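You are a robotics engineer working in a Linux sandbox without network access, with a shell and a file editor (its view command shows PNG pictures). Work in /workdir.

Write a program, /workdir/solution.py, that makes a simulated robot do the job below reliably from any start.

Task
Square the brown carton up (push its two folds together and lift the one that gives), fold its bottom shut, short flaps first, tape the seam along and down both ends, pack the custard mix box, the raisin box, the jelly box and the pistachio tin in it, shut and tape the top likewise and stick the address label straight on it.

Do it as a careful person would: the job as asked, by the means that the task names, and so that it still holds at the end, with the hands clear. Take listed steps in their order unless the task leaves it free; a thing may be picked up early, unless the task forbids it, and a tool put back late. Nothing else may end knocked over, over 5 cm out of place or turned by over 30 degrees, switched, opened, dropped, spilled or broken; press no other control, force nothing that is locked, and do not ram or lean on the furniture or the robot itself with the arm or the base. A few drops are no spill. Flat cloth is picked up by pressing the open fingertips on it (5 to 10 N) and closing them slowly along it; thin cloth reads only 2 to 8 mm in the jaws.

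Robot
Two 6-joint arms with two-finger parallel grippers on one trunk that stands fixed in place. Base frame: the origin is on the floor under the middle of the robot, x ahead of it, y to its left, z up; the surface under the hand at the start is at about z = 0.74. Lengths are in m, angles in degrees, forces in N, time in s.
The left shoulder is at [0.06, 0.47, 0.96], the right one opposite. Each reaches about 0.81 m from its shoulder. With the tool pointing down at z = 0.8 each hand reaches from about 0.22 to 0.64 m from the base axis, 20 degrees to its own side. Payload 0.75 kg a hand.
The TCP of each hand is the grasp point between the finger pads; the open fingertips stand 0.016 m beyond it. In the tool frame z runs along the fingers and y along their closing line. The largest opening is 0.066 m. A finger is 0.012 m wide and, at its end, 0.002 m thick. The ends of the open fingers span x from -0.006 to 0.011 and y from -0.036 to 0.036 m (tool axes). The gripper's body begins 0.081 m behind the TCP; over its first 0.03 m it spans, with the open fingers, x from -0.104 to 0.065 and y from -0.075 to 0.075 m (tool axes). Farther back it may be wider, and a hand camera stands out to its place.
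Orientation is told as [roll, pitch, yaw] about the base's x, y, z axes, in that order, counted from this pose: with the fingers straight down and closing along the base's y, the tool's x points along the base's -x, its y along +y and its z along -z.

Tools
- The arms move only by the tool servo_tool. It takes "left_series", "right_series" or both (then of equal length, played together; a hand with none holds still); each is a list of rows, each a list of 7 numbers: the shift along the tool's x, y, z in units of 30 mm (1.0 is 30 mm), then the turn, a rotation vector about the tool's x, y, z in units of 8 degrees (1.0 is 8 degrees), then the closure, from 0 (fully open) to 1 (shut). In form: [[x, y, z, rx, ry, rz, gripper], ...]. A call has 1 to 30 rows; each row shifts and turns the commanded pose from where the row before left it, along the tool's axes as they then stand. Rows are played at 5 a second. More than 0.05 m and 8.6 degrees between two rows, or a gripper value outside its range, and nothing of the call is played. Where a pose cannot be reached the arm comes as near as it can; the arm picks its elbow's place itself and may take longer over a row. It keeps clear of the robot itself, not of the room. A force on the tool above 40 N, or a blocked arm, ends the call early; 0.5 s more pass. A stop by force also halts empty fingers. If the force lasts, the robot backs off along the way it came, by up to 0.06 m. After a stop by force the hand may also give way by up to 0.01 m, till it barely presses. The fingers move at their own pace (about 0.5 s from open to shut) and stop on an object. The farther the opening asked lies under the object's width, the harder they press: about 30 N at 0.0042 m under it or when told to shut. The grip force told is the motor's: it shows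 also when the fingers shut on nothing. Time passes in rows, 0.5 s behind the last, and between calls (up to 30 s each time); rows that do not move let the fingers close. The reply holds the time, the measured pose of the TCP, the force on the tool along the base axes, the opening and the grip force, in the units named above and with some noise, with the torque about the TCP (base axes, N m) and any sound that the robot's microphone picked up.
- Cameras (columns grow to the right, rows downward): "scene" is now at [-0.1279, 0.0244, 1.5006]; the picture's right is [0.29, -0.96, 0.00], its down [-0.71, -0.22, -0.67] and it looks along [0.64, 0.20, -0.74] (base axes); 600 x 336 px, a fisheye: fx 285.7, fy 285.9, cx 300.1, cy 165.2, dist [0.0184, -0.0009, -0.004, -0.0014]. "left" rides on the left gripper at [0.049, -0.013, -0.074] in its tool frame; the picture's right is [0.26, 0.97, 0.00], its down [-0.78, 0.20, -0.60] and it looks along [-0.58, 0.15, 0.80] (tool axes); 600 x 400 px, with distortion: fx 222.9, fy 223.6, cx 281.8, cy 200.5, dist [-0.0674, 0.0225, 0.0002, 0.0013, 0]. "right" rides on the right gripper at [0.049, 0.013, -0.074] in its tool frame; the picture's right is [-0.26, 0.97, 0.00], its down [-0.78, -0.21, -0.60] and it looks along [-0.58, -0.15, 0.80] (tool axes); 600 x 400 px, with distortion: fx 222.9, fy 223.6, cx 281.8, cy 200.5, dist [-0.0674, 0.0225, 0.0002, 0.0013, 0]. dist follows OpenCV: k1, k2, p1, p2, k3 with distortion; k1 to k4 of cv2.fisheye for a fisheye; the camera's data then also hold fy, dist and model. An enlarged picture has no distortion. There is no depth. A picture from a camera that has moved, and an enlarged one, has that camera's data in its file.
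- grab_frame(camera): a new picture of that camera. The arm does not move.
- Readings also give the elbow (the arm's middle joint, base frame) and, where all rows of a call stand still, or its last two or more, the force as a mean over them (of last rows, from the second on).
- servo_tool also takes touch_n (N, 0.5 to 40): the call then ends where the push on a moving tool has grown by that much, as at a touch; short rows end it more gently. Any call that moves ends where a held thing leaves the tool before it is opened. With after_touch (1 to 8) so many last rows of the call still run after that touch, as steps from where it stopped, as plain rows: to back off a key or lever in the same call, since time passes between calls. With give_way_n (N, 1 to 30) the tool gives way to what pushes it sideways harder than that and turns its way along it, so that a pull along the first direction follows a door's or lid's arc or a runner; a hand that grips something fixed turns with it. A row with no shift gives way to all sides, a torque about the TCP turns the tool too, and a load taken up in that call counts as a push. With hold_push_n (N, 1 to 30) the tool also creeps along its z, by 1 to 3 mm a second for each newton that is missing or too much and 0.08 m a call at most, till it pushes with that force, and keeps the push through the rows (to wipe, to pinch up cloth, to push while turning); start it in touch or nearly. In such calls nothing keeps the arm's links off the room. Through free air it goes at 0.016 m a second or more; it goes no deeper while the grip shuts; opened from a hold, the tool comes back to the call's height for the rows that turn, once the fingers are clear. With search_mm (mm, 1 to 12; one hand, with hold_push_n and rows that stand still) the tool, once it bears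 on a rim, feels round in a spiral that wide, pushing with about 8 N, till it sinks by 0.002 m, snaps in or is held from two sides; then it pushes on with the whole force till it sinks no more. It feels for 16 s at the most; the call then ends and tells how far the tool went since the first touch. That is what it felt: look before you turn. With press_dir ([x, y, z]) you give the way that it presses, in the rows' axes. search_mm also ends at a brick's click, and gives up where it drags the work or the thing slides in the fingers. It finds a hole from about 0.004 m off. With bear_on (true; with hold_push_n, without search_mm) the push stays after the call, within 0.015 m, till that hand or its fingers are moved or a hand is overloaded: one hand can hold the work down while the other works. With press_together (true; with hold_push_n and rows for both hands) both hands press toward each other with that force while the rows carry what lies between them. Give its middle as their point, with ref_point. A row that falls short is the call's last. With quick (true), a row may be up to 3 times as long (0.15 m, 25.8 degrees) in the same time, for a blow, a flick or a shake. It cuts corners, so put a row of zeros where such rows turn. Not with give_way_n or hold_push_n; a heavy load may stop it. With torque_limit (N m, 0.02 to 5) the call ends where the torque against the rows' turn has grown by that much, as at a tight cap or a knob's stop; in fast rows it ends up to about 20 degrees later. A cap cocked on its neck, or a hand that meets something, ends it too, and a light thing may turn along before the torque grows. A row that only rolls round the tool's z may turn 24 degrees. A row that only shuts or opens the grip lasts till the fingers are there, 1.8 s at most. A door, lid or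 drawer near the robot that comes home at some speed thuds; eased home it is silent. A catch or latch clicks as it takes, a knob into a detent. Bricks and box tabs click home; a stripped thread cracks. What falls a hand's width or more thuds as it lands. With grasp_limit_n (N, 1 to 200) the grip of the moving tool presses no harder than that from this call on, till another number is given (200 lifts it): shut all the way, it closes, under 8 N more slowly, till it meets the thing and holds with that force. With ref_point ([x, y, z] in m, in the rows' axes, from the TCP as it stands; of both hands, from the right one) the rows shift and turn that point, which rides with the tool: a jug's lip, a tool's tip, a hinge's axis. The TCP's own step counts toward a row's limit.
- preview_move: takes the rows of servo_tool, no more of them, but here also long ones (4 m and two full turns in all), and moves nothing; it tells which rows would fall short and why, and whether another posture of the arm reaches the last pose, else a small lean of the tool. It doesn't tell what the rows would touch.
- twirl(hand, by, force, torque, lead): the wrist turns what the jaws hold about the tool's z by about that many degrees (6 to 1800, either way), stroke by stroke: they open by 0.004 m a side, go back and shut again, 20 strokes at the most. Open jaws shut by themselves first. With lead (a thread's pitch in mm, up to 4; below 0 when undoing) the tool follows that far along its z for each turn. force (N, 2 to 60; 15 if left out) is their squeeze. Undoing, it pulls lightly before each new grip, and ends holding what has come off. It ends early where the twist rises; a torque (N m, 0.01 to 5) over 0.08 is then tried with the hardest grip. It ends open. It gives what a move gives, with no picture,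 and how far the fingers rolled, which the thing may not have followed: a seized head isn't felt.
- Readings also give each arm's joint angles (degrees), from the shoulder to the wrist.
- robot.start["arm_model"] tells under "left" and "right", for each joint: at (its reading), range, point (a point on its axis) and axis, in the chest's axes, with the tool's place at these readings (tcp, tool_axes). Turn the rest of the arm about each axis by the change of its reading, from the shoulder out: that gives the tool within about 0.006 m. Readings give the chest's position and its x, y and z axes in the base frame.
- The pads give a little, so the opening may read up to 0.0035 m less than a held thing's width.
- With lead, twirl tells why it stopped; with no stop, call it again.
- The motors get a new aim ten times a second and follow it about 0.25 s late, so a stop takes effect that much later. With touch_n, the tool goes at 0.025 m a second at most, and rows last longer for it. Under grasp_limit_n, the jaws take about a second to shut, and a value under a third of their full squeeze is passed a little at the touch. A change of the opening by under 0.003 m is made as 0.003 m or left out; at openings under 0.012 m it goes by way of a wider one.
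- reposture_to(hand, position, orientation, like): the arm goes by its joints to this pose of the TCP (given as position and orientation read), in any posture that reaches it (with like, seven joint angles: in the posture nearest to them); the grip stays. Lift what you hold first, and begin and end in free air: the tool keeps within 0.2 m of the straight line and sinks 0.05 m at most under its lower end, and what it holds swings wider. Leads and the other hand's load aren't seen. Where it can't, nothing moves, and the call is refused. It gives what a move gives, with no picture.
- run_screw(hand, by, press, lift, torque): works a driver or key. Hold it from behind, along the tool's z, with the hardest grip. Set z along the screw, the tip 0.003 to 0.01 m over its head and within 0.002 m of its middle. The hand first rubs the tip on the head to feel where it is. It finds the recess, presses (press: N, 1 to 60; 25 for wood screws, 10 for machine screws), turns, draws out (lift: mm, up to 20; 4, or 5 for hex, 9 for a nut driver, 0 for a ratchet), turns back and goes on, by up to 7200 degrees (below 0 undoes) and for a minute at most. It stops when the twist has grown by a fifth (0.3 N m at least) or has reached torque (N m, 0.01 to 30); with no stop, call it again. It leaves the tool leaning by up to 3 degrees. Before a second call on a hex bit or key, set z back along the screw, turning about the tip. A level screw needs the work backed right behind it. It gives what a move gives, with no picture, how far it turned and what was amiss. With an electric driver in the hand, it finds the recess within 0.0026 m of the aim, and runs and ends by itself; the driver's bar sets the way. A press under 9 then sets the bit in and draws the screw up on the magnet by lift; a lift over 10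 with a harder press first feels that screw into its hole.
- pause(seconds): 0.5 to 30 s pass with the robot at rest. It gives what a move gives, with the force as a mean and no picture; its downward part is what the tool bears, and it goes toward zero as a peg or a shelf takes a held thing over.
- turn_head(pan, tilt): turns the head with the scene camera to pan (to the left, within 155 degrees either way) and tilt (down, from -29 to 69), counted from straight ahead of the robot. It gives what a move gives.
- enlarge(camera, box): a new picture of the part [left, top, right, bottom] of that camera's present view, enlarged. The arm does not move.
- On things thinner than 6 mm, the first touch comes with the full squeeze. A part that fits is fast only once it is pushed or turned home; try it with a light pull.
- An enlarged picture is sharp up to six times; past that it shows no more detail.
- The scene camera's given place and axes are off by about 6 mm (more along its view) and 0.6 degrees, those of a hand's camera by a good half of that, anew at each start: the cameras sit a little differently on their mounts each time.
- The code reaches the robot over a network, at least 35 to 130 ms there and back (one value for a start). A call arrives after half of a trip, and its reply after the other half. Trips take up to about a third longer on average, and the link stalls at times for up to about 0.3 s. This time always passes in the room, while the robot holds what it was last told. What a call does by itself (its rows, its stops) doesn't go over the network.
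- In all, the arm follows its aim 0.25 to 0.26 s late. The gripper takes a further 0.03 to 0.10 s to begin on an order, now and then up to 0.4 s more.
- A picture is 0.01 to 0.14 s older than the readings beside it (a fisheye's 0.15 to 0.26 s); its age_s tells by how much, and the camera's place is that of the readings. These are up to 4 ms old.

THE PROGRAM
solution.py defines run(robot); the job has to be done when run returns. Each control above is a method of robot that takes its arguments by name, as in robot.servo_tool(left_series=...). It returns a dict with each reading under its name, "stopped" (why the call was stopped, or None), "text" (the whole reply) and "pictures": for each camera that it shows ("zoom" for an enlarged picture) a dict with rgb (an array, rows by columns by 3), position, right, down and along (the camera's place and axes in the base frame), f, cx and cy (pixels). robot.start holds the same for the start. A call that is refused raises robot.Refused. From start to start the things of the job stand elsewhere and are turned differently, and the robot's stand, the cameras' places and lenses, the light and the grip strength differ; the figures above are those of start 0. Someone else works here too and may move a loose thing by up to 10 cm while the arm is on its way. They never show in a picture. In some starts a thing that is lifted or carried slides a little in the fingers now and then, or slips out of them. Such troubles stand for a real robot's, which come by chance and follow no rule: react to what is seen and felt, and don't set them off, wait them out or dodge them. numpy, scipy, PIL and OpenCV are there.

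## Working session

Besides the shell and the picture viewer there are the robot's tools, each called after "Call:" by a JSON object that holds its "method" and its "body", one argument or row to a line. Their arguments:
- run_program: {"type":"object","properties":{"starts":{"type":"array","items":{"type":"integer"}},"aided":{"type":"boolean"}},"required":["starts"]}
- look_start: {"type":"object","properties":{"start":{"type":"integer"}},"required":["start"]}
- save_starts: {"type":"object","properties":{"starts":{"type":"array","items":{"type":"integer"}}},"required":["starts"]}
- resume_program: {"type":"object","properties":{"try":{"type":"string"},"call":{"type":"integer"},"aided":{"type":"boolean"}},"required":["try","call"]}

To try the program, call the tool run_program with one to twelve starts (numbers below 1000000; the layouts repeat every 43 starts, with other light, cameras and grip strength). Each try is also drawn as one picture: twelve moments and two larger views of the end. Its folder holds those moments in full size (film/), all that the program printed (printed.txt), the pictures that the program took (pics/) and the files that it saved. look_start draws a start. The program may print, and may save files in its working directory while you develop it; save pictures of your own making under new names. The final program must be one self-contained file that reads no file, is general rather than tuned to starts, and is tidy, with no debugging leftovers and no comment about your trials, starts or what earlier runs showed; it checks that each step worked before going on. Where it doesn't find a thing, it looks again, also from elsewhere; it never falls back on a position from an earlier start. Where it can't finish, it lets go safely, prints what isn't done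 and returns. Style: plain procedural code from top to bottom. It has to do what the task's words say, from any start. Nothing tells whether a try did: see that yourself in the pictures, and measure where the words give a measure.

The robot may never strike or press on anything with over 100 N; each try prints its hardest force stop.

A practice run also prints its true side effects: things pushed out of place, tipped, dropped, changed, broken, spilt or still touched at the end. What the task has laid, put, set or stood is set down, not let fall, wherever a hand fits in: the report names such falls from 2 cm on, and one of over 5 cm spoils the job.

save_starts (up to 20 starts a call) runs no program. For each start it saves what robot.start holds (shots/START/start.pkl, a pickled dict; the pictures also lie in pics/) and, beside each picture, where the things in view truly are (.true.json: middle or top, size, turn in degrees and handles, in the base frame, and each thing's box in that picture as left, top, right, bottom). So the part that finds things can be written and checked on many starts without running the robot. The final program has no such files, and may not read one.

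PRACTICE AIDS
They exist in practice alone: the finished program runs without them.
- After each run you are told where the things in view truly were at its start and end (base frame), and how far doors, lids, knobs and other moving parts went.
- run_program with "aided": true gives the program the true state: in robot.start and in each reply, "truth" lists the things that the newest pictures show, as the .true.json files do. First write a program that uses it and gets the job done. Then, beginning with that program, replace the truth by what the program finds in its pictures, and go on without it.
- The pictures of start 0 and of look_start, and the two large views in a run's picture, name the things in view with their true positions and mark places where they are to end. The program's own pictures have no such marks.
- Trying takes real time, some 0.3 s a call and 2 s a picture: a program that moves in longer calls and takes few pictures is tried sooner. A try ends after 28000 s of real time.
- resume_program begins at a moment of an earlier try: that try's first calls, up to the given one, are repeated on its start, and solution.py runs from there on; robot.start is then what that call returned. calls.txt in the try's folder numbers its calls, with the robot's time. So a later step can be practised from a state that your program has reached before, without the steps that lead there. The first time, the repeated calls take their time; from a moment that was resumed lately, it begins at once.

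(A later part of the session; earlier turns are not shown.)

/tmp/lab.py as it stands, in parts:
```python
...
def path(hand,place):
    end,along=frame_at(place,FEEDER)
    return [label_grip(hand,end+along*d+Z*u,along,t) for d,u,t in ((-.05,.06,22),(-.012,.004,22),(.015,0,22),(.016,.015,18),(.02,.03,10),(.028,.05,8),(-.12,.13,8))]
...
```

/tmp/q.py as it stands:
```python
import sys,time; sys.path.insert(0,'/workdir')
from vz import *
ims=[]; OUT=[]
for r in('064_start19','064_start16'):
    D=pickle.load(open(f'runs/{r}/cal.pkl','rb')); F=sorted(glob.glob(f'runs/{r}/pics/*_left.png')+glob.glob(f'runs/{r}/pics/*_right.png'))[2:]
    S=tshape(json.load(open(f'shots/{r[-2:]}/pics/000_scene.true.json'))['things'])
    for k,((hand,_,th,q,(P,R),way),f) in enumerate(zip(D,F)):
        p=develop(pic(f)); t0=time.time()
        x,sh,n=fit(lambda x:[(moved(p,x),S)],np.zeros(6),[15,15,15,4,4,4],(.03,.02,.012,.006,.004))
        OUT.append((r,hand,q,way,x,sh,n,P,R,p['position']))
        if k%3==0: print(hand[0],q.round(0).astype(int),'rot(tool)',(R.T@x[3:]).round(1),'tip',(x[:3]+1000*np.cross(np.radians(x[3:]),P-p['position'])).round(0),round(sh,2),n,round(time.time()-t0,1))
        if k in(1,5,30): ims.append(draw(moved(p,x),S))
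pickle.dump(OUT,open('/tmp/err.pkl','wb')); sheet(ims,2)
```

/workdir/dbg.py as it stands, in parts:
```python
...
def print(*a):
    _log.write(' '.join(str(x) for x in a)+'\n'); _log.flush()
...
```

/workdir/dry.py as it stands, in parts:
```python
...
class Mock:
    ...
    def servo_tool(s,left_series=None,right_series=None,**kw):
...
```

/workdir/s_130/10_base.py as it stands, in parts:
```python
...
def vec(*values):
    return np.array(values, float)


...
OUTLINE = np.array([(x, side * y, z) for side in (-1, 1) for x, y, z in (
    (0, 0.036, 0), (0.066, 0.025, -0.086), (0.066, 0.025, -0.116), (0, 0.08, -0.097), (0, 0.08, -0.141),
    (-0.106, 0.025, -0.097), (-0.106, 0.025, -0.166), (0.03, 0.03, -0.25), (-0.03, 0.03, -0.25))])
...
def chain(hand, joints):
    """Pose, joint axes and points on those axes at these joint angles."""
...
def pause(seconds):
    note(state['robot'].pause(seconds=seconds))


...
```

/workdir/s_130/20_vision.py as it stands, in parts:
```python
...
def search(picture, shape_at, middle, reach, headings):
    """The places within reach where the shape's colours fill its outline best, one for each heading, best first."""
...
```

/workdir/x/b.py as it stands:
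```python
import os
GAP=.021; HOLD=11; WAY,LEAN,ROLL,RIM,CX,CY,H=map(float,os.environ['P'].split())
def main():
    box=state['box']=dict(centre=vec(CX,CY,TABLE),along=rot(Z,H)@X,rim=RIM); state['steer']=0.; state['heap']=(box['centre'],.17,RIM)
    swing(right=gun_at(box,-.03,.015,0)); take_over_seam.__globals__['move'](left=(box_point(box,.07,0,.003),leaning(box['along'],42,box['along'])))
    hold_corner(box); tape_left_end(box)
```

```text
truly, at the start (base frame, m): custard mix box middle [0.338, 0.045, 0.771], turned -87.0 degrees; brown carton inside top [0.431, -0.151, 0.818], turned -117.0 degrees; raisin box middle [0.448, 0.04, 0.765], turned -87.0 degrees; jelly box middle [0.448, 0.16, 0.764], turned -3.0 degrees; pistachio tin middle [0.338, 0.17, 0.771], turned -90.0 degrees; address label middle [0.638, 0.056, 0.815], turned -72.0 degrees; goods board middle [0.398, 0.1, 0.745], turned -90.0 degrees; brown carton front bottom flap middle [0.391, -0.131, 0.742], turned to 0.0 degrees (shut 90.0, open 0.0); brown carton left bottom flap middle [0.408, -0.106, 0.748], turned to 0.0 degrees (shut 90.0, open 0.0); brown carton back bottom flap middle [0.324, -0.266, 0.751], turned to 0.0 degrees (shut 90.0, open 0.0); brown carton left wall middle [0.487, -0.145, 0.748], turned to 2.0 degrees (shut 90.0, open 0.0); brown carton back wall middle [0.406, -0.306, 0.751], turned to 178.0 degrees (shut 90.0, open 0.0); brown carton left top flap middle [0.565, -0.184, 0.748], turned to 0.0 degrees (shut 90.0, open 0.0); brown carton front top flap middle [0.555, -0.213, 0.742], turned to 0.0 degrees (shut 90.0, open 0.0)
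truly, at the end (base frame, m): brown carton middle [0.441, -0.188, 0.795], turned -61.0 degrees; raisin box middle [0.349, -0.188, 0.805], turned 121.0 degrees; address label middle [0.345, -0.236, 0.85], turned 28.0 degrees; red tape gun middle [0.461, -0.608, 0.769], turned -6.0 degrees; brown carton right top flap middle [0.407, -0.285, 0.844], turned to 89.9 degrees (shut 90.0, open 0.0); brown carton right wall middle [0.425, -0.319, 0.795], turned to 89.7 degrees (shut 90.0, open 0.0); brown carton back top flap middle [0.34, -0.244, 0.848], turned to 90.2 degrees (shut 90.0, open 0.0); brown carton back wall middle [0.307, -0.262, 0.795], turned to 90.3 degrees (shut 90.0, open 0.0)
truly, parts that move: brown carton front bottom flap turns from 90 (shut) to 0 (open) degrees: 0 at the start, -3.1 to 90.3 on the way, 90 at the end; brown carton left bottom flap turns from 90 (shut) to 0 (open) degrees: 0 at the start, 0 to 105.7 on the way, 89.7 at the end; brown carton back bottom flap turns from 90 (shut) to 0 (open) degrees: 0 at the start, -9.8 to 90.3 on the way, 90 at the end; brown carton left wall turns from 90 (shut) to 0 (open) degrees: 2 at the start, 2 to 135 on the way, 89.7 at the end; brown carton back wall turns from 90 (shut) to 0 (open) degrees: 178 at the start, 45 to 178 on the way, 90.3 at the end; brown carton left top flap turns from 90 (shut) to 0 (open) degrees: 0 at the start, -6.5 to 105.6 on the way, 89.9 at the end; brown carton front top flap turns from 90 (shut) to 0 (open) degrees: 0 at the start, -48.3 to 90.3 on the way, 90.2 at the end; brown carton back top flap turns from 90 (shut) to 0 (open) degrees: 0 at the start, -51.7 to 90.3 on the way, 90.2 at the end
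Trouble while trying to shut and tape the bottom: a move was stopped in row 10 (right hand): the held thing left the tool; the commanded pose is now the measured one
Trouble while trying to shut and tape the top: the tape gun does not sit right in the hand
Done: the carton is packed, taped and labelled.

start 108: the program ran to its end; ended at 1244 s after 719 calls; force stops 0; side effects: none; picture: runs/131_start108/film.png
truly, at the start (base frame, m): brown carton middle [0.417, -0.054, 0.742], turned -71.0 degrees; custard mix box middle [0.332, 0.155, 0.771], turned -68.0 degrees; brown carton inside top [0.373, -0.069, 0.818], turned -71.0 degrees; raisin box middle [0.437, 0.187, 0.765], turned -68.0 degrees; jelly box middle [0.397, 0.3, 0.764], turned 16.0 degrees; pistachio tin middle [0.29, 0.273, 0.771], turned -71.0 degrees; address label middle [0.579, 0.135, 0.815], turned -80.0 degrees; brown carton left bottom flap middle [0.325, -0.054, 0.748], turned to 0.0 degrees (shut 90.0, open 0.0); brown carton front bottom flap middle [0.331, -0.084, 0.742], turned to 0.0 degrees (shut 90.0, open 0.0); brown carton left wall middle [0.407, -0.025, 0.748], turned to 2.0 degrees (shut 90.0, open 0.0); brown carton back bottom flap middle [0.38, -0.225, 0.751], turned to 0.0 degrees (shut 90.0, open 0.0); goods board middle [0.37, 0.227, 0.745], turned -71.0 degrees; brown carton back wall middle [0.467, -0.195, 0.751], turned to 178.0 degrees (shut 90.0, open 0.0); brown carton left top flap middle [0.49, 0.004, 0.748], turned to 0.0 degrees (shut 90.0, open 0.0); brown carton front top flap middle [0.503, -0.023, 0.742], turned to 0.0 degrees (shut 90.0, open 0.0); brown carton back top flap middle [0.553, -0.165, 0.751], turned to -0.0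 degrees (shut 90.0, open 0.0)
truly, at the end (base frame, m): brown carton middle [0.434, -0.179, 0.795], turned -55.0 degrees; custard mix box middle [0.401, -0.26, 0.768], turned -55.0 degrees; raisin box middle [0.347, -0.19, 0.805], turned 125.0 degrees; jelly box middle [0.399, -0.261, 0.803], turned -54.0 degrees; address label middle [0.579, 0.135, 0.815], turned -80.0 degrees; red tape gun middle [0.49, -0.509, 0.769], turned 5.0 degrees; goods board middle [0.37, 0.227, 0.745], turned -71.0 degrees; brown carton back top flap middle [0.296, -0.278, 0.882], turned to -25.9 degrees (shut 90.0, open 0.0); brown carton right top flap middle [0.419, -0.29, 0.872], turned to 42.1 degrees (shut 90.0, open 0.0); brown carton right wall middle [0.433, -0.311, 0.795], turned to 89.2 degrees (shut 90.0, open 0.0); brown carton back wall middle [0.31, -0.269, 0.795], turned to 90.8 degrees (shut 90.0, open 0.0)
truly, parts that move: brown carton left bottom flap turns from 90 (shut) to 0 (open) degrees: 0 at the start, 0 to 104.2 on the way, 89.7 at the end; brown carton front bottom flap turns from 90 (shut) to 0 (open) degrees: 0 at the start, -4 to 90.3 on the way, 90 at the end; brown carton left wall turns from 90 (shut) to 0 (open) degrees: 2 at the start, 2 to 135 on the way, 89.2 at the end; brown carton back bottom flap turns from 90 (shut) to 0 (open) degrees: 0 at the start, -11.7 to 90.3 on the way, 90 at the end; brown carton back wall turns from 90 (shut) to 0 (open) degrees: 178 at the start, 45 to 178 on the way, 90.8 at the end; brown carton left top flap turns from 90 (shut) to 0 (open) degrees: 0 at the start, 0 to 98.1 on the way, 57.9 at the end; brown carton front top flap turns from 90 (shut) to 0 (open) degrees: 0 at the start, -43.7 to 1.7 on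 the way, -23 at the end; brown carton back top flap turns from 90 (shut) to 0 (open) degrees: -0 at the start, -48 to 9.8 on the way, -25.9 at the end
Trouble while trying to pack the custard mix box: a move was stopped in row 1 (left hand): the held thing left the tool; the commanded pose is now the measured one
Trouble while trying to shut and tape the top: it found no way there; nothing moved
Trouble while trying to shut and tape the top: it found no way there; nothing moved
Trouble while trying to shut and tape the top: it found no way there; nothing moved
Trouble while trying to shut and tape the top: it found no way there; nothing moved
Trouble while trying to shut and tape the top: it found no way there; nothing moved
Trouble while trying to shut and tape the top: it found no way there; nothing moved
Not done: shut and tape the top; take the label; stick the label on; leave the board in its place
```

```bash
cd /workdir; ls runs/131_start108 runs/131_start108/film; ls runs/131_start108/pics | wc -l; grep -n -i "reposture\|refus" runs/131_start108/calls.txt | cut -c1-260; sed -n 560,620p runs/131_start108/calls.txt | cut -c1-200
```

```text
runs/131_start108:
calls.txt
film
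film.png
pics
printed.txt
solution.py

runs/131_start108/film:
00_0s.png
01_125s.png
02_231s.png
03_472s.png
04_543s.png
05_603s.png
06_641s.png
07_811s.png
08_1020s.png
09_1120s.png
10_1165s.png
11_1244s.png
420
387:387 628.5 s reposture_to
388:388 629.3 s reposture_to
584:584 1019.1 s reposture_to
585:585 1019.9 s reposture_to
609:609 1063.4 s reposture_to
610:610 1064.2 s reposture_to
635:635 1108.4 s reposture_to
636:636 1109.2 s reposture_to
661:661 1153.9 s reposture_to
662:662 1154.7 s reposture_to
687:687 1199.0 s reposture_to
688:688 1199.8 s reposture_to
711:711 1241.9 s reposture_to
712:712 1242.7 s reposture_to
560 974.9 s grab_frame
561 975.1 s enlarge
562 982.0 s servo_tool
563 985.4 s servo_tool
564 985.5 s grab_frame
565 985.6 s enlarge
566 987.5 s servo_tool
567 988.5 s servo_tool
568 989.5 s servo_tool
569 991.1 s servo_tool
570 992.7 s servo_tool
571 994.5 s servo_tool
572 996.3 s servo_tool
573 997.9 s servo_tool
574 998.7 s servo_tool
575 999.7 s servo_tool
576 1001.5 s servo_tool
577 1002.5 s servo_tool
578 1003.5 s servo_tool
579 1004.5 s servo_tool
580 1006.2 s servo_tool
581 1007.2 s servo_tool
582 1013.9 s servo_tool
583 1018.3 s servo_tool
584 1019.1 s reposture_to
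585 1019.9 s reposture_to
586 1020.0 s grab_frame
587 1020.2 s enlarge
588 1027.0 s servo_tool
589 1030.4 s servo_tool
590 1030.7 s grab_frame
591 1030.8 s enlarge
592 1032.7 s servo_tool
593 1033.7 s servo_tool
594 1035.3 s servo_tool
595 1036.9 s servo_tool
596 1038.7 s servo_tool
597 1040.4 s servo_tool
598 1041.8 s servo_tool
599 1042.7 s servo_tool
600 1043.7 s servo_tool
601 1045.5 s servo_tool
602 1046.5 s servo_tool
603 1047.6 s servo_tool
604 1048.6 s servo_tool
605 1050.4 s servo_tool
606 1051.3 s servo_tool
607 1058.0 s servo_tool
608 1062.5 s servo_tool
609 1063.4 s reposture_to
610 1064.2 s reposture_to
611 1064.3 s grab_frame
612 1064.5 s enlarge
613 1071.3 s servo_tool
614 1074.7 s servo_tool
615 1074.8 s grab_frame
616 1074.9 s enlarge
617 1076.8 s servo_tool
618 1077.8 s servo_tool
619 1078.8 s servo_tool
620 1080.3 s servo_tool
```

View /workdir/runs/131_start108/film.png

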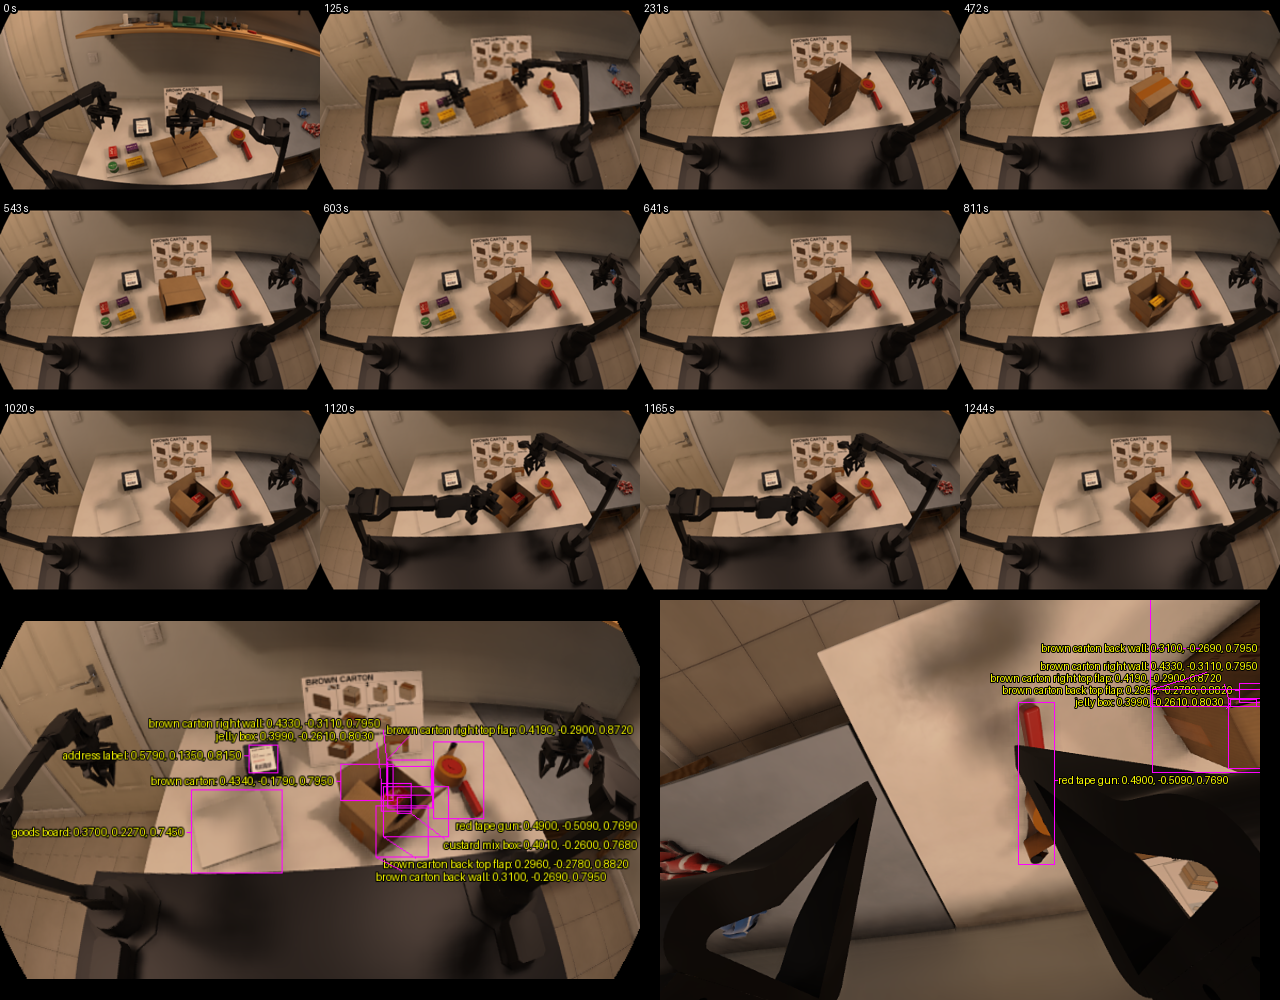

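```bash
cd /workdir && cat > solution.py <<'E'
def run(robot):
    print(robot.start['text'][:1800])
E
```

```text
(no output)
```

Call:
{"method": "resume_program", "body": {
  "try": "131_start108",
  "call": 573
}}

```text
start 108: the program ran to its end; ended at 998 s after 0 calls; force stops 0; side effects: kit carton left top is still touched; kit carton right top is still touched; picture: runs/132_start108/film.png
truly, at the start (base frame, m): brown carton middle [0.417, -0.054, 0.742], turned -71.0 degrees; custard mix box middle [0.332, 0.155, 0.771], turned -68.0 degrees; brown carton inside top [0.373, -0.069, 0.818], turned -71.0 degrees; raisin box middle [0.437, 0.187, 0.765], turned -68.0 degrees; jelly box middle [0.397, 0.3, 0.764], turned 16.0 degrees; pistachio tin middle [0.29, 0.273, 0.771], turned -71.0 degrees; address label middle [0.579, 0.135, 0.815], turned -80.0 degrees; brown carton left bottom flap middle [0.325, -0.054, 0.748], turned to 0.0 degrees (shut 90.0, open 0.0); brown carton front bottom flap middle [0.331, -0.084, 0.742], turned to 0.0 degrees (shut 90.0, open 0.0); brown carton left wall middle [0.407, -0.025, 0.748], turned to 2.0 degrees (shut 90.0, open 0.0); brown carton back bottom flap middle [0.38, -0.225, 0.751], turned to 0.0 degrees (shut 90.0, open 0.0); goods board middle [0.37, 0.227, 0.745], turned -71.0 degrees; brown carton back wall middle [0.467, -0.195, 0.751], turned to 178.0 degrees (shut 90.0, open 0.0); brown carton left top flap middle [0.49, 0.004, 0.748], turned to 0.0 degrees (shut 90.0, open 0.0); brown carton front top flap middle [0.503, -0.023, 0.742], turned to 0.0 degrees (shut 90.0, open 0.0); brown carton back top flap middle [0.553, -0.165, 0.751], turned to -0.0 degrees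 (shut 90.0, open 0.0)
truly, at the end (base frame, m): brown carton middle [0.434, -0.179, 0.795], turned -55.0 degrees; custard mix box middle [0.4, -0.26, 0.768], turned -55.0 degrees; brown carton inside top [0.371, -0.223, 0.748], turned -55.0 degrees; raisin box middle [0.347, -0.19, 0.805], turned 125.0 degrees; jelly box middle [0.399, -0.261, 0.803], turned -55.0 degrees; pistachio tin middle [0.345, -0.188, 0.769], turned 60.0 degrees; address label middle [0.579, 0.135, 0.815], turned -80.0 degrees; brown carton left top flap middle [0.333, -0.167, 0.844], turned to 90.7 degrees (shut 90.0, open 0.0); brown carton front top flap middle [0.447, -0.171, 0.883], turned to -23.1 degrees (shut 90.0, open 0.0); brown carton right top flap middle [0.412, -0.282, 0.856], turned to 72.3 degrees (shut 90.0, open 0.0); brown carton left wall middle [0.311, -0.136, 0.795], turned to 89.2 degrees (shut 90.0, open 0.0); brown carton back top flap middle [0.296, -0.278, 0.882], turned to -25.9 degrees (shut 90.0, open 0.0); brown carton back wall middle [0.309, -0.269, 0.795], turned to 90.8 degrees (shut 90.0, open 0.0); brown carton left bottom flap middle [0.333, -0.167, 0.745], turned to 89.7 degrees (shut 90.0, open 0.0); brown carton right wall middle [0.433, -0.312, 0.795], turned to 89.2 degrees (shut 90.0, open 0.0); brown carton back bottom flap middle [0.341, -0.247, 0.742], turned to 90.0 degrees (shut 90.0, open 0.0)
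truly, parts that move: brown carton left bottom flap turns from 90 (shut) to 0 (open) degrees: 0 at the start, 0 to 104.2 on the way, 89.7 at the end; brown carton front bottom flap turns from 90 (shut) to 0 (open) degrees: 0 at the start, -4 to 90.3 on the way, 90 at the end; brown carton left wall turns from 90 (shut) to 0 (open) degrees: 2 at the start, 2 to 135 on the way, 89.2 at the end; brown carton back bottom flap turns from 90 (shut) to 0 (open) degrees: 0 at the start, -11.7 to 90.3 on the way, 90 at the end; brown carton back wall turns from 90 (shut) to 0 (open) degrees: 178 at the start, 45 to 178 on the way, 90.8 at the end; brown carton left top flap turns from 90 (shut) to 0 (open) degrees: 0 at the start, 0 to 90.7 on the way, 90.7 at the end; brown carton front top flap turns from 90 (shut) to 0 (open) degrees: 0 at the start, -43.7 to 1.7 on the way, -23.1 at the end; brown carton back top flap turns from 90 (shut) to 0 (open) degrees: -0 at the start, -48 to 9.8 on the way, -25.9 at the end
time_s: 997.9
left_position: [0.2933, -0.189, 0.86]
left_orientation: [9.0, 55.6, 137.4]
left_force: [-0.4, 5.5, 5.0]
left_torque: [-0.11, 0.06, -0.08]
left_finger_gap: 0.0006
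left_finger_force: 0.0
left_joint angles: [75.6, 51.5, 0.0, 63.9, -61.0, 21.0, -101.8]
left_elbow: [0.1279, 0.207, 1.1]
left hand out of reach, approached as far as the arm can: row 5 (row 5: the arm would meet the robot's body; short by 0.007 m and 0.0 degrees)
right_position: [0.4018, -0.223, 0.8817]
right_orientation: [1.3, 2.1, 33.2]
right_force: [-3.9, -4.5, 2.7]
right_torque: [-0.17, 0.03, 0.02]
right_finger_gap: 0.0659
right_finger_force: 0.1
right_joint angles: [35.2, 20.9, 0.0, 96.5, 1.5, 64.7, 1.3]
right_elbow: [0.1929, -0.3762, 1.2188]
left joints allow a turn about the tool's z of: [70.0, -10.0]
right joints allow a turn about the tool's z of: [170.0, -170.0]
chest position: [-0.0, -0.0002, 0.96]
chest axes: [[1.0, 0.0, 0.0001], [0.0, 1.0, 0.0], [-0.0001, 0.0, 1.0]]
head pan, tilt: [-3.9, 52.0]
```

```bash
cd /workdir && ./clean.py; ls runs | tail -2
```

```text
unknown set()
2228 lines, longest 151
131_start84
132_start108
```

```bash
cd /workdir && grep -h -o "the arm would meet the robot's body[^)]*" runs/1[0-3]*/log.txt | sort | uniq -c | sort -rn | head -20; grep -l "meet the robot" runs/*/log.txt | tr '\n' ' '; echo; grep -h "SHORT" runs/12*/log.txt runs/130*/log.txt | cut -c1-260 | head -40; cat dbg.py | head -80
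```

```text
     20 the arm would meet the robot's body; short by 0.032 m and 1.0 degrees
     14 the arm would meet the robot's body; short by 0.031 m and 1.0 degrees
      6 the arm would meet the robot's body; short by 0.035 m and 1.0 degrees
      6 the arm would meet the robot's body; short by 0.034 m and 1.0 degrees
      6 the arm would meet the robot's body; short by 0.033 m and 1.0 degrees
      6 the arm would meet the robot's body; short by 0.024 m and 1.0 degrees
      6 the arm would meet the robot's body; short by 0.009 m and 0.0 degrees
      4 the arm would meet the robot's body; short by 0.04 m and 1.0 degrees
      4 the arm would meet the robot's body; short by 0.036 m and 1.0 degrees
      4 the arm would meet the robot's body; short by 0.028 m and 1.0 degrees
      4 the arm would meet the robot's body; short by 0.014 m and 0.0 degrees
      4 the arm would meet the robot's body; short by 0.012 m and 0.0 degrees
      4 the arm would meet the robot's body; short by 0.01 m and 0.0 degrees
      3 the arm would meet the robot's body; short by 0.004 m and 0.0 degrees; no clear posture reaches the last pose from here
      2 the arm would meet the robot's body; short by 0.041 m and 1.0 degrees
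      2 the arm would meet the robot's body; short by 0.034 m and 3.0 degrees
      2 the arm would meet the robot's body; short by 0.03 m and 1.0 degrees
      2 the arm would meet the robot's body; short by 0.03 m and 0.0 degrees
      2 the arm would meet the robot's body; short by 0.029 m and 0.0 degrees
      2 the arm would meet the robot's body; short by 0.026 m and 1.0 degrees
runs/089_start8/log.txt runs/110_start2/log.txt runs/110_start45/log.txt runs/125_start34/log.txt 
SHORT 589 [('left hand out of reach, approached as far as the arm can', "row 10 (row 10: the arm can't take that pose from this posture; short by 0.005 m and 3.0 degrees)")]
SHORT 626 [('left hand out of reach, approached as far as the arm can', "row 8 (row 8: the arm can't take that pose from this posture; short by 0.006 m and 2.0 degrees)")]
SHORT 534 [('left hand out of reach, approached as far as the arm can', "row 8 (row 8: the arm can't take that pose from this posture; short by 0.009 m and 3.0 degrees)")]
SHORT 604 [('left hand out of reach, approached as far as the arm can', "row 9 (row 9: the arm can't take that pose from this posture; short by 0.005 m and 4.0 degrees)")]
SHORT 142 [('left hand out of reach, approached as far as the arm can', "row 14 (row 14: the arm can't take that pose from this posture; short by 0.003 m and 5.0 degrees)")]
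SHORT 145 [('left hand out of reach, approached as far as the arm can', "row 14 (row 14: the arm can't take that pose from this posture; short by 0.003 m and 5.0 degrees)")]
SHORT 570 [('left hand out of reach, approached as far as the arm can', "row 11 (row 11: the arm can't take that pose from this posture; short by 0.006 m and 6.0 degrees)")]

# ======== debugging layer
import pickle, traceback, copy
np.set_printoptions(precision=4, suppress=True, linewidth=220)
_log=open('log.txt','w'); _dat=open('dat.pkl','wb'); TR={}; CALL=[0]
def print(*a):
    _log.write(' '.join(str(x) for x in a)+'\n'); _log.flush()
class Spy:
    def __init__(s,r): s.r=r; s.start=r.start; s.Refused=r.Refused; s.take(r.start)
    def take(s,r):
        if 'truth' in r: TR.update({t['name']:t for t in r['truth']})
    def __getattr__(s,n):
        def f(**k):
            dump()
            r=getattr(s.r,n)(**k); CALL[0]+=1; s.take(r)
            short=[(a,b) for a,b in r.items() if 'out of reach' in a]
            if short: print('SHORT',CALL[0],short)
            if r.get('stopped'): print('STOP',CALL[0],r['stopped'][:110])
            std=('heard','right joints','left joints','time_s','left_','right_','chest','head','pictures','text','truth','stopped','taken')
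            o={a:b for a,b in r.items() if not a.startswith(std+('stops so far',))}
            if o and n!='enlarge': print('   R',CALL[0],str(o)[:200])
            return r
        return f
def dump():
    if 'reply' in state:
        keep={k:v for k,v in state.items() if k not in('robot','reply') and not k.startswith('pic')}
        pickle.dump((CALL[0],copy.deepcopy(arms),{k:v for k,v in state['reply'].items() if k not in('pictures','text','arm_model')},dict(TR),keep),_dat); _dat.flush()
LAST={}
def ints(v): return ','.join(str(int(round(x))) for x in v)
def brief(tag='',*quiet):
    if quiet: return
    s=f'[{CALL[0]}] {tag}'
    for h in HANDS:
        p,R=read_pose(h); c=arms[h]['aim']
        if np.linalg.norm(LAST.get(h,0)-c[0])>1e-4: s+=f' |{h[0]} '+ints((p-Z*TABLE)*1000)+' e'+ints((p-c[0])*1000)+' F'+ints(read_force(h))
        LAST[h]=c[0]
    print(s)
def T(n=''): return TR['brown carton'+(' '+n if n else '')]
def has(n): return 'brown carton '+n in TR
def wall():
    for n,t in TR.items():
        if 'wall' in n: return t['now'] if 'back' not in n else round(180-t['now'],1)
def fl(w='bottom'):
    if isinstance(w,dict): w='top' if w['rim']<.15 else 'bottom'
    if not has('inside'): return ''
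    return ' '.join(f"{n[0]}={T(n+f' {w} flap')['now']:.0f}" for n in('left','right','front','back') if has(n+f' {w} flap'))+f" w={wall()} c={ints(vec(*T('inside')['top'])*1000)} {T('inside')['yaw']:.0f}"
def truebox():
    t=T('inside'); u=vec(-cos(t['yaw']),-sin(t['yaw']),0); u*=np.sign(u[1]); c=vec(*t['top']); c[2]=TABLE
    return c+u*(-.075*cos(wall())),u,np.cross(u,Z)
def tr(*names):
    for n,t in TR.items():
        if not names or any(x in n for x in names): print('   T',{k:v for k,v in t.items() if k not in('box','shut_open','moves')})
def shot(point,half=70,cam='scene'):
    p=grab(cam); return enlarge(p,point,half/p['f']*np.linalg.norm(point-p['position']))
def restore():
    if 'SAVED' in globals():
        a,k,t=pickle.loads(bytes.fromhex(SAVED)); [arms[h].update(a[h]) for h in a]; state.update(k)
        for n,v in t.items(): TR.setdefault(n,v)
        if state.get('gun_home') is None: state.pop('gun_home',None)
def tbox(rim):
    c,u,_=truebox(); return dict(centre=c,along=u,rim=rim)

NSEEN=[0]
def seen(p,shape_at,numbers,share,count):
    shape=shape_at(numbers); im=p['rgb'].copy(); f,n=contour(p,shape,4)
    if f:
        for u,v in project(p,contour_points(shape,f)): cv2.circle(im,(int(round(u)),int(round(v))),1,(0,255,255),-1)
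    NSEEN[0]+=1; cv2.imwrite(f'seen_{NSEEN[0]:02}.jpg',im[...,::-1]); numbers=np.array(numbers)
    print(f'[{CALL[0]}] seen {NSEEN[0]} {p["camera"]}',ints(numbers[:2]*1000),np.round(numbers[2:],1),f'{share:.2f}',count)

def gun_note(tag):
    if 'red tape gun' not in TR or 'box' not in state: return brief(tag)
    t=TR['red tape gun']; c=vec(*t['centre']); d=unit(c-vec(*t['handles'][0])); P,R=read_pose('right'); hint=R@held_gun(state['gun'])[1][:,2]; best=None
    for a in np.arange(0,360,.5):
        n=rot(d,a)@unit(np.cross(d,X+Y*.1)); gx=rot(n,-10.3)@d
        e=abs(np.degrees(np.arccos(np.clip(n[2],-1,1)))-t['tilt'])+2*(1-n@hint)+abs(wrap(heading(gx)-t['yaw'],180))*.02
        if best is None or e<best[0]: best=(e,np.column_stack([gx,np.cross(n,gx),n]))
    M=best[1]; b,u,a=truebox(); o=c+M@(ROLLER*(1,1,0))-b-Z*state['box']['rim']; e=P-arms['right']['aim'][0]; E=np.array([u,a,Z])
    print(f"[{CALL[0]}] {tag} true={ints(E@o*1000)} dR={ints(rotvec((R@held_gun(state['gun'])[1]).T@M))} c={ints(b[:2]*1000)}")
def box_axes(box): return np.array([box['along'],np.cross(box['along'],Z),Z])
```

```bash
cd /workdir && cat > /tmp/p.py <<'E'
import sys; sys.path.insert(0,'/workdir')
from solution import *
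q=vec(75.6, 51.5, 63.9, -61.0, 21.0, -101.8)
(p,a),ax,pts=chain('left',q)
np.set_printoptions(precision=3,suppress=True)
print(p,a); print(pts)
print(np.hstack([OUTLINE,p+OUTLINE@a.T]))
E
python3 /tmp/p.py; cat b.py; cat x/k.py; cat x/q.py; cat dry.py | head -60
```

```text
[ 0.302 -0.2    0.851] [[ 0.416 -0.763  0.495]
 [-0.382 -0.64  -0.667]
 [ 0.826  0.088 -0.557]]
[[ 0.06   0.47   0.96 ]
 [ 0.06   0.47   0.96 ]
 [ 0.128  0.206  1.1  ]
 [ 0.195 -0.056  0.971]
 [ 0.195 -0.056  0.971]
 [ 0.195 -0.056  0.971]]
[[ 0.    -0.036  0.     0.329 -0.177  0.848]
 [ 0.066 -0.025 -0.086  0.306 -0.152  0.951]
 [ 0.066 -0.025 -0.116  0.291 -0.132  0.968]
 [ 0.    -0.08  -0.097  0.315 -0.084  0.898]
 [ 0.    -0.08  -0.141  0.293 -0.055  0.922]
 [-0.106 -0.025 -0.097  0.229 -0.079  0.815]
 [-0.106 -0.025 -0.166  0.195 -0.033  0.854]
 [ 0.03  -0.03  -0.25   0.213 -0.025  1.012]
 [-0.03  -0.03  -0.25   0.189 -0.003  0.963]
 [ 0.     0.036  0.     0.274 -0.223  0.854]
 [ 0.066  0.025 -0.086  0.268 -0.184  0.955]
 [ 0.066  0.025 -0.116  0.253 -0.164  0.972]
 [ 0.     0.08  -0.097  0.193 -0.186  0.912]
 [ 0.     0.08  -0.141  0.171 -0.157  0.937]
 [-0.106  0.025 -0.097  0.191 -0.111  0.82 ]
 [-0.106  0.025 -0.166  0.157 -0.065  0.858]
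 [ 0.03   0.03  -0.25   0.168 -0.064  1.018]
 [-0.03   0.03  -0.25   0.143 -0.041  0.968]]
#!/usr/bin/env python3
"""b.py EXPERIMENT [RUN CALL]: build solution.py; CALL counts as in the log of that run; prints the resume arguments"""
import sys,glob,pickle,os,re
def rundir(n): return glob.glob(f"/workdir/runs/{n}" if "_" in n else f"/workdir/runs/{int(n):03d}_*")[0]
def load(n):
    f=open(rundir(n)+'/dat.pkl','rb'); o=[]
    while True:
        try: o.append(pickle.load(f))
        except EOFError: return o
def offset(n):
    m=re.search(r'^BASE=(\d+)',open(rundir(n)+'/solution.py').read(),re.M); return int(m.group(1)) if m else 0
def sources(): return ''.join(open(f).read()+'\n\n' for f in sorted(glob.glob('/workdir/s/*.py')))
if __name__=='__main__':
    src=sources()+open('dbg.py').read()
    for f in sys.argv[1].split(','): src+=open('x/'+f+'.py').read()
    if len(sys.argv)>2:
        assert int(sys.argv[3])<=load(sys.argv[2])[-1][0], 'beyond the end'
        d=[x for x in load(sys.argv[2]) if x[0]<=int(sys.argv[3])][-1]; base=offset(sys.argv[2])+int(sys.argv[3])
        src+=f"\nBASE={base}\nSAVED='{pickle.dumps((d[1],d[4],d[3])).hex()}'\n"; pickle.dump(d,open('/tmp/from.pkl','wb'))
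        print('resume',os.path.basename(rundir(sys.argv[2])),base)
    elif os.path.exists('/tmp/from.pkl'): os.remove('/tmp/from.pkl')
    src+=open('tail.py').read(); compile(src,'s','exec'); open('solution.py','w').write(src)
def where(): return '<'.join(f'{f.name}:{f.lineno}' for f in traceback.extract_tb(__import__('sys').exc_info()[2])[::-1][:5])
def inbox(n):
    t=TR[n]; c,u,a=truebox(); o=vec(*t['centre'])-c; return f"IN {n[:4]} uvz={ints(vec(o@u,o@a,o[2])*1000)} yaw={wrap(t['yaw']-heading(u),180):.0f} tilt={t.get('tilt')}"
def lab():
    t=TR['address label']; c,u,a=truebox(); o=vec(*t['centre'])-c
    return f"LAB uvz={ints(vec(o@u,o@a,o[2])*1000)} yaw={wrap(t['yaw']-heading(u),90):.0f} tilt={t.get('tilt')} z={t['foot_top_z']} c={ints(c[:2]*1000)}"
def stages(a=0,b=99):
    for i,s in list(enumerate(STEPS))[a:b]:
        print(f'== {i} {s[0]} [{CALL[0]}] t={state["reply"]["time_s"]}')
        if not achieve(*s): print('GAVE UP'); return
    print(f'== END [{CALL[0]}] t={state["reply"]["time_s"]}'); state['keep']=True
def main(): stages(11)
"""dry.py [truthRUN N]: run solution.py on an ideal robot from /tmp/from.pkl or start 19"""
import sys,os,pickle,builtins,traceback,json,glob,numpy as np
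import b as B
if os.path.exists('/tmp/from.pkl'): d=pickle.load(open('/tmp/from.pkl','rb')); st,tr=d[2],dict(d[3]); sent={h:d[1][h]['sent'] for h in d[1]}
else:
    st=pickle.load(open('/workdir/shots/19/start.pkl','rb')); tr={t['name']:t for t in json.load(open('/workdir/shots/19/pics/000_scene.true.json'))['things']}; sent=None
if len(sys.argv)>2: tr.update([x for x in B.load(sys.argv[1]) if x[0]<=int(sys.argv[2])][-1][3])
src=open('/workdir/solution.py').read().replace("open('log.txt','w')","open('/tmp/dry.log','w')").replace("open('dat.pkl','wb')","open('/dev/null','wb')")
L={'DRY':1}; exec(src,L); globals().update({k:L[k] for k in 'vec solve chain Rotation HANDS rot X Y Z DOWN TIP'.split()})
L['JOINT_LAG']*=0
BOX={'rail':((-.022,-.075,-.141),(.022,.075,-.097)),'mount':((-.106,-.025,-.166),(0,.025,-.097)),'cam':((0,-.012,-.116),(.066,.012,-.086)),'motor':((-.03,-.03,-.246),(.03,.03,-.141)),'fing':((-.02,-.04,-.097),(.02,.04,-.056))}
GR={n:np.stack(np.meshgrid(*[np.linspace(x,y,max(2,int((y-x)/.02)+1)) for x,y in zip(a,b)]),-1).reshape(-1,3) for n,(a,b) in BOX.items()}
A=np.radians(np.arange(0,360,20)); GUN=np.array([(x,y,z) for z in(-.029,0,.029) for x,y in [(-.105+.055*np.cos(a),.058+.055*np.sin(a)) for a in A]+[(.012*np.cos(a),.012*np.sin(a)) for a in A[::3]]+[(-x,.033+d) for x in np.arange(.16,.3,.02) for d in(-.012,.012)]+[(-x,-.012+x*.19) for x in np.arange(.02,.16,.02)]])
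GR['tip']=np.array([(0,0,-z) for z in(0,.02,.04)])
def cloud(h,q):
    (p,R),_,pt=chain(h,q); P=[];N=[]
    for n,g in GR.items():
        g=g+(vec(0,-.013 if h=='left' else .013,0) if n=='cam' else 0); P.append(p+g@R.T); N+=[n]*len(g)
    for k in np.linspace(0,1,8):
        for o in np.vstack([np.eye(3),-np.eye(3)])*.03: P.append([pt[2]+(pt[3]-pt[2])*k+o]); N.append('arm')
    if h=='right' and L['arms'][h]['point'].any():
        m,A=L['held_gun'](L['state']['gun']); g=m+(GUN+L['ROLLER'])@A.T; P.append(p+g@R.T); N+=['gun']*len(g)
    return np.vstack(P),N
class Mock:
    Refused=KeyError
    def __init__(s):
        s.r=dict(st); s.r['truth']=list(tr.values()); s.r['stopped']=None; s.r['text']=''; s.r['heard']='rip rip snap'; s.start=dict(s.r); s.n=0
        s.q={h:np.delete(st[h+'_joint angles'],2) for h in HANDS}
        s.P={h:(vec(*st[h+'_position']),Rotation.from_euler('xyz',st[h+'_orientation'],degrees=True).as_matrix()@DOWN) for h in HANDS}
        if sent: s.P={h:(p-R[:,2]*TIP,R) for h,(p,R) in sent.items()}
    def out(s):
        s.n+=1
        for h in HANDS:
            s.r[h+'_position']=list(s.P[h][0]); s.r[h+'_orientation']=list(Rotation.from_matrix(s.P[h][1]@DOWN).as_euler('xyz',degrees=True)); s.r[h+'_joint angles']=list(np.insert(s.q[h],2,0)); s.r[h+'_force']=[0,0,0]
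            s.r[h+'_finger_gap']=L.get('GAP',.004) if L['arms'][h]['grip']>.9 else .066
        pic=dict(rgb=np.zeros((336,600,3),np.uint8),position=vec(-.13,0,1.5),right=-Y,down=vec(-.8,0,-.6),along=vec(.6,0,-.8),f=285,cx=300,cy=165)
        return {**s.r,'pictures':{k:pic for k in('scene','left','right','zoom')}}
    def servo_tool(s,left_series=None,right_series=None,**kw):
        S={h:x for h,x in(('left',left_series),('right',right_series)) if x}; gap=(9,);low={h:(9,) for h in HANDS}; w={h:999 for h in HANDS}; jump=0; plat=''; near=(9,)
        for i in range(len(next(iter(S.values())))):
            for h,x in S.items():
                r=x[i]; p,R=s.P[h]; assert np.linalg.norm(r[:3])*.03<=.05 and np.linalg.norm(r[3:6])*8<=8.6,r
                p,R=s.P[h]=(p+R@vec(*r[:3])*.03,R@Rotation.from_rotvec(np.radians(vec(*r[3:6])*8)).as_matrix()); q=solve(h,(p+R[:,2]*TIP,R),s.q[h]); jump=max(jump,np.abs(q-s.q[h]).max()); s.q[h]=q; w[h]=min(w[h],abs(q[4]))
            C={h:cloud(h,s.q[h]) for h in HANDS}
            D=np.linalg.norm(C['left'][0][:,None]-C['right'][0][None],axis=2); a,b=np.unravel_index(D.argmin(),D.shape)
            gap=min(gap,(round(D[a,b],3),C['left'][1][a],C['right'][1][b]))
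            for h in S:
                k=C[h][0][:,2].argmin(); low[h]=min(low[h],(round(C[h][0][k,2]-.74,3),C[h][1][k]))
                bx=L['state'].get('box')
                if bx:
                    o=C[h][0]-bx['centre']; dd=np.maximum.reduce([abs(o@bx['along'])-.11,abs(o@np.cross(bx['along'],Z))-.078,o[:,2]-bx['rim']-.004]); dd[[n in('tip','fing') for n in C[h][1]]]=9; k=dd.argmin(); near=min(near,(round(dd[k],3),h,C[h][1][k]))
                if not(h=='right' and 'gun' in C[h][1]):
                    o=C[h][0]; m=(abs(o[:,1]+.45)<.08)&(abs(o[:,0]-.47)<.16)&(o[:,2]<.81)
                    if m.any(): plat+=' ONGUN' if 'ONGUN' not in plat else ''
                if ((C[h][0][:,0]<.195)&(C[h][0][:,2]<.845)).any(): plat=f' PLATFORM {h}'
        m=plat
        if near[0]<(-.024 if near[-1]=='gun' else .012): m+=f' BOX{near}'
        if gap[0]<.025: m+=f' GAP{gap}'
        for h in S:
            if low[h][0]<(.03 if low[h][1] not in('tip','fing') else 0): m+=f' LOW {h}{low[h]}'
```

```bash
cd /workdir && cat > solution.py <<'E'
import numpy as np,re
from scipy.spatial.transform import Rotation
def run(robot):
    r=robot.start
    R=Rotation.from_euler('xyz',r['left_orientation'],degrees=True).as_matrix()@np.diag([-1.,1,-1])
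    row=lambda v:[float(x) for x in R.T@np.array(v)/.03]+[0,0,0,1.]
    robot.servo_tool(left_series=[row((-.01,.02,.02))]*4+[row((0,0,0))],right_series=[[0,0,-1,0,0,0,0]]*5)
    r=robot.pause(seconds=.5)
    print(r['left_position'],r['left_orientation'])
    R=Rotation.from_euler('xyz',r['left_orientation'],degrees=True).as_matrix()@np.diag([-1.,1,-1])
    p=np.array(r['left_position']); out=[]
    for y in(-.17,-.05):
      for x in(.24,.27,.29,.3,.31,.32,.33,.34):
        t=robot.preview_move(left_series=[row((x-p[0],y-p[1],0))]+[row((0,0,-.006))]*25)['text']
        m=re.search(r'row (\d+): ([^;]*);\D*([\d.]+)',t)
        print(x,y,(round(p[2]-.006*(int(m[1])-1)+float(m[3]),3),m[2][-20:]) if m else t[:150])
E
```

```text
(no output)
```

Call:
{"method": "resume_program", "body": {
  "try": "131_start108",
  "call": 573
}}

```text
start 108: the program ran to its end; ended at 1002 s after 18 calls; force stops 0; side effects: none; picture: runs/133_start108/film.png
truly, at the start (base frame, m): brown carton middle [0.417, -0.054, 0.742], turned -71.0 degrees; custard mix box middle [0.332, 0.155, 0.771], turned -68.0 degrees; brown carton inside top [0.373, -0.069, 0.818], turned -71.0 degrees; raisin box middle [0.437, 0.187, 0.765], turned -68.0 degrees; jelly box middle [0.397, 0.3, 0.764], turned 16.0 degrees; pistachio tin middle [0.29, 0.273, 0.771], turned -71.0 degrees; address label middle [0.579, 0.135, 0.815], turned -80.0 degrees; brown carton left bottom flap middle [0.325, -0.054, 0.748], turned to 0.0 degrees (shut 90.0, open 0.0); brown carton front bottom flap middle [0.331, -0.084, 0.742], turned to 0.0 degrees (shut 90.0, open 0.0); brown carton left wall middle [0.407, -0.025, 0.748], turned to 2.0 degrees (shut 90.0, open 0.0); brown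 carton back bottom flap middle [0.38, -0.225, 0.751], turned to 0.0 degrees (shut 90.0, open 0.0); goods board middle [0.37, 0.227, 0.745], turned -71.0 degrees; brown carton back wall middle [0.467, -0.195, 0.751], turned to 178.0 degrees (shut 90.0, open 0.0); brown carton left top flap middle [0.49, 0.004, 0.748], turned to 0.0 degrees (shut 90.0, open 0.0); brown carton front top flap middle [0.503, -0.023, 0.742], turned to 0.0 degrees (shut 90.0, open 0.0); brown carton back top flap middle [0.553, -0.165, 0.751], turned to -0.0 degrees (shut 90.0, open 0.0)
truly, at the end (base frame, m): brown carton middle [0.432, -0.175, 0.795], turned -55.0 degrees; custard mix box middle [0.399, -0.256, 0.768], turned -55.0 degrees; brown carton inside top [0.369, -0.219, 0.748], turned -55.0 degrees; raisin box middle [0.346, -0.187, 0.805], turned 125.0 degrees; jelly box middle [0.398, -0.258, 0.803], turned -54.0 degrees; pistachio tin middle [0.343, -0.184, 0.769], turned 60.0 degrees; address label middle [0.579, 0.135, 0.815], turned -80.0 degrees; brown carton left top flap middle [0.325, -0.155, 0.87], turned to 46.7 degrees (shut 90.0, open 0.0); brown carton left wall middle [0.308, -0.133, 0.795], turned to 89.2 degrees (shut 90.0, open 0.0); brown carton front top flap middle [0.444, -0.166, 0.883], turned to -23.1 degrees (shut 90.0, open 0.0); brown carton right top flap middle [0.419, -0.29, 0.876], turned to 34.6 degrees (shut 90.0, open 0.0); brown carton back top flap middle [0.294, -0.275, 0.882], turned to -25.9 degrees (shut 90.0, open 0.0); brown carton left bottom flap middle [0.331, -0.164, 0.745], turned to 89.7 degrees (shut 90.0, open 0.0); brown carton back wall middle [0.308, -0.265, 0.795], turned to 90.8 degrees (shut 90.0, open 0.0); brown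 carton back bottom flap middle [0.339, -0.243, 0.742], turned to 90.0 degrees (shut 90.0, open 0.0); brown carton front bottom flap middle [0.401, -0.197, 0.742], turned to 90.0 degrees (shut 90.0, open 0.0)
truly, parts that move: brown carton left bottom flap turns from 90 (shut) to 0 (open) degrees: 0 at the start, 0 to 89.7 on the way, 89.7 at the end; brown carton front bottom flap turns from 90 (shut) to 0 (open) degrees: 0 at the start, 0 to 90 on the way, 90 at the end; brown carton left wall turns from 90 (shut) to 0 (open) degrees: 2 at the start, 2 to 89.2 on the way, 89.2 at the end; brown carton back bottom flap turns from 90 (shut) to 0 (open) degrees: 0 at the start, 0 to 90 on the way, 90 at the end; brown carton back wall turns from 90 (shut) to 0 (open) degrees: 178 at the start, 90.8 to 178 on the way, 90.8 at the end; brown carton left top flap turns from 90 (shut) to 0 (open) degrees: 0 at the start, 0 to 90.7 on the way, 46.7 at the end; brown carton front top flap turns from 90 (shut) to 0 (open) degrees: 0 at the start, -23.1 to 0 on the way, -23.1 at the end; brown carton back top flap turns from 90 (shut) to 0 (open) degrees: -0 at the start, -25.9 to -0 on the way, -25.9 at the end
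[0.2572, -0.1088, 0.9173] [7.6, 54.1, 136.6]
0.24 -0.17 (np.float64(0.844), "eet the robot's body")
0.27 -0.17 (np.float64(0.841), "eet the robot's body")
0.29 -0.17 (np.float64(0.837), "eet the robot's body")
0.3 -0.17 (np.float64(0.831), "eet the robot's body")
0.31 -0.17 every row is in reach
0.32 -0.17 every row is in reach
0.33 -0.17 every row is in reach
0.34 -0.17 every row is in reach
0.24 -0.05 (np.float64(0.848), "eet the robot's body")
0.27 -0.05 (np.float64(0.846), "eet the robot's body")
0.29 -0.05 (np.float64(0.841), "eet the robot's body")
0.3 -0.05 (np.float64(0.833), "eet the robot's body")
0.31 -0.05 every row is in reach
0.32 -0.05 every row is in reach
0.33 -0.05 every row is in reach
0.34 -0.05 every row is in reach
```

```bash
cd /workdir && ./clean.py
```

```text
unknown set()
2228 lines, longest 151
```

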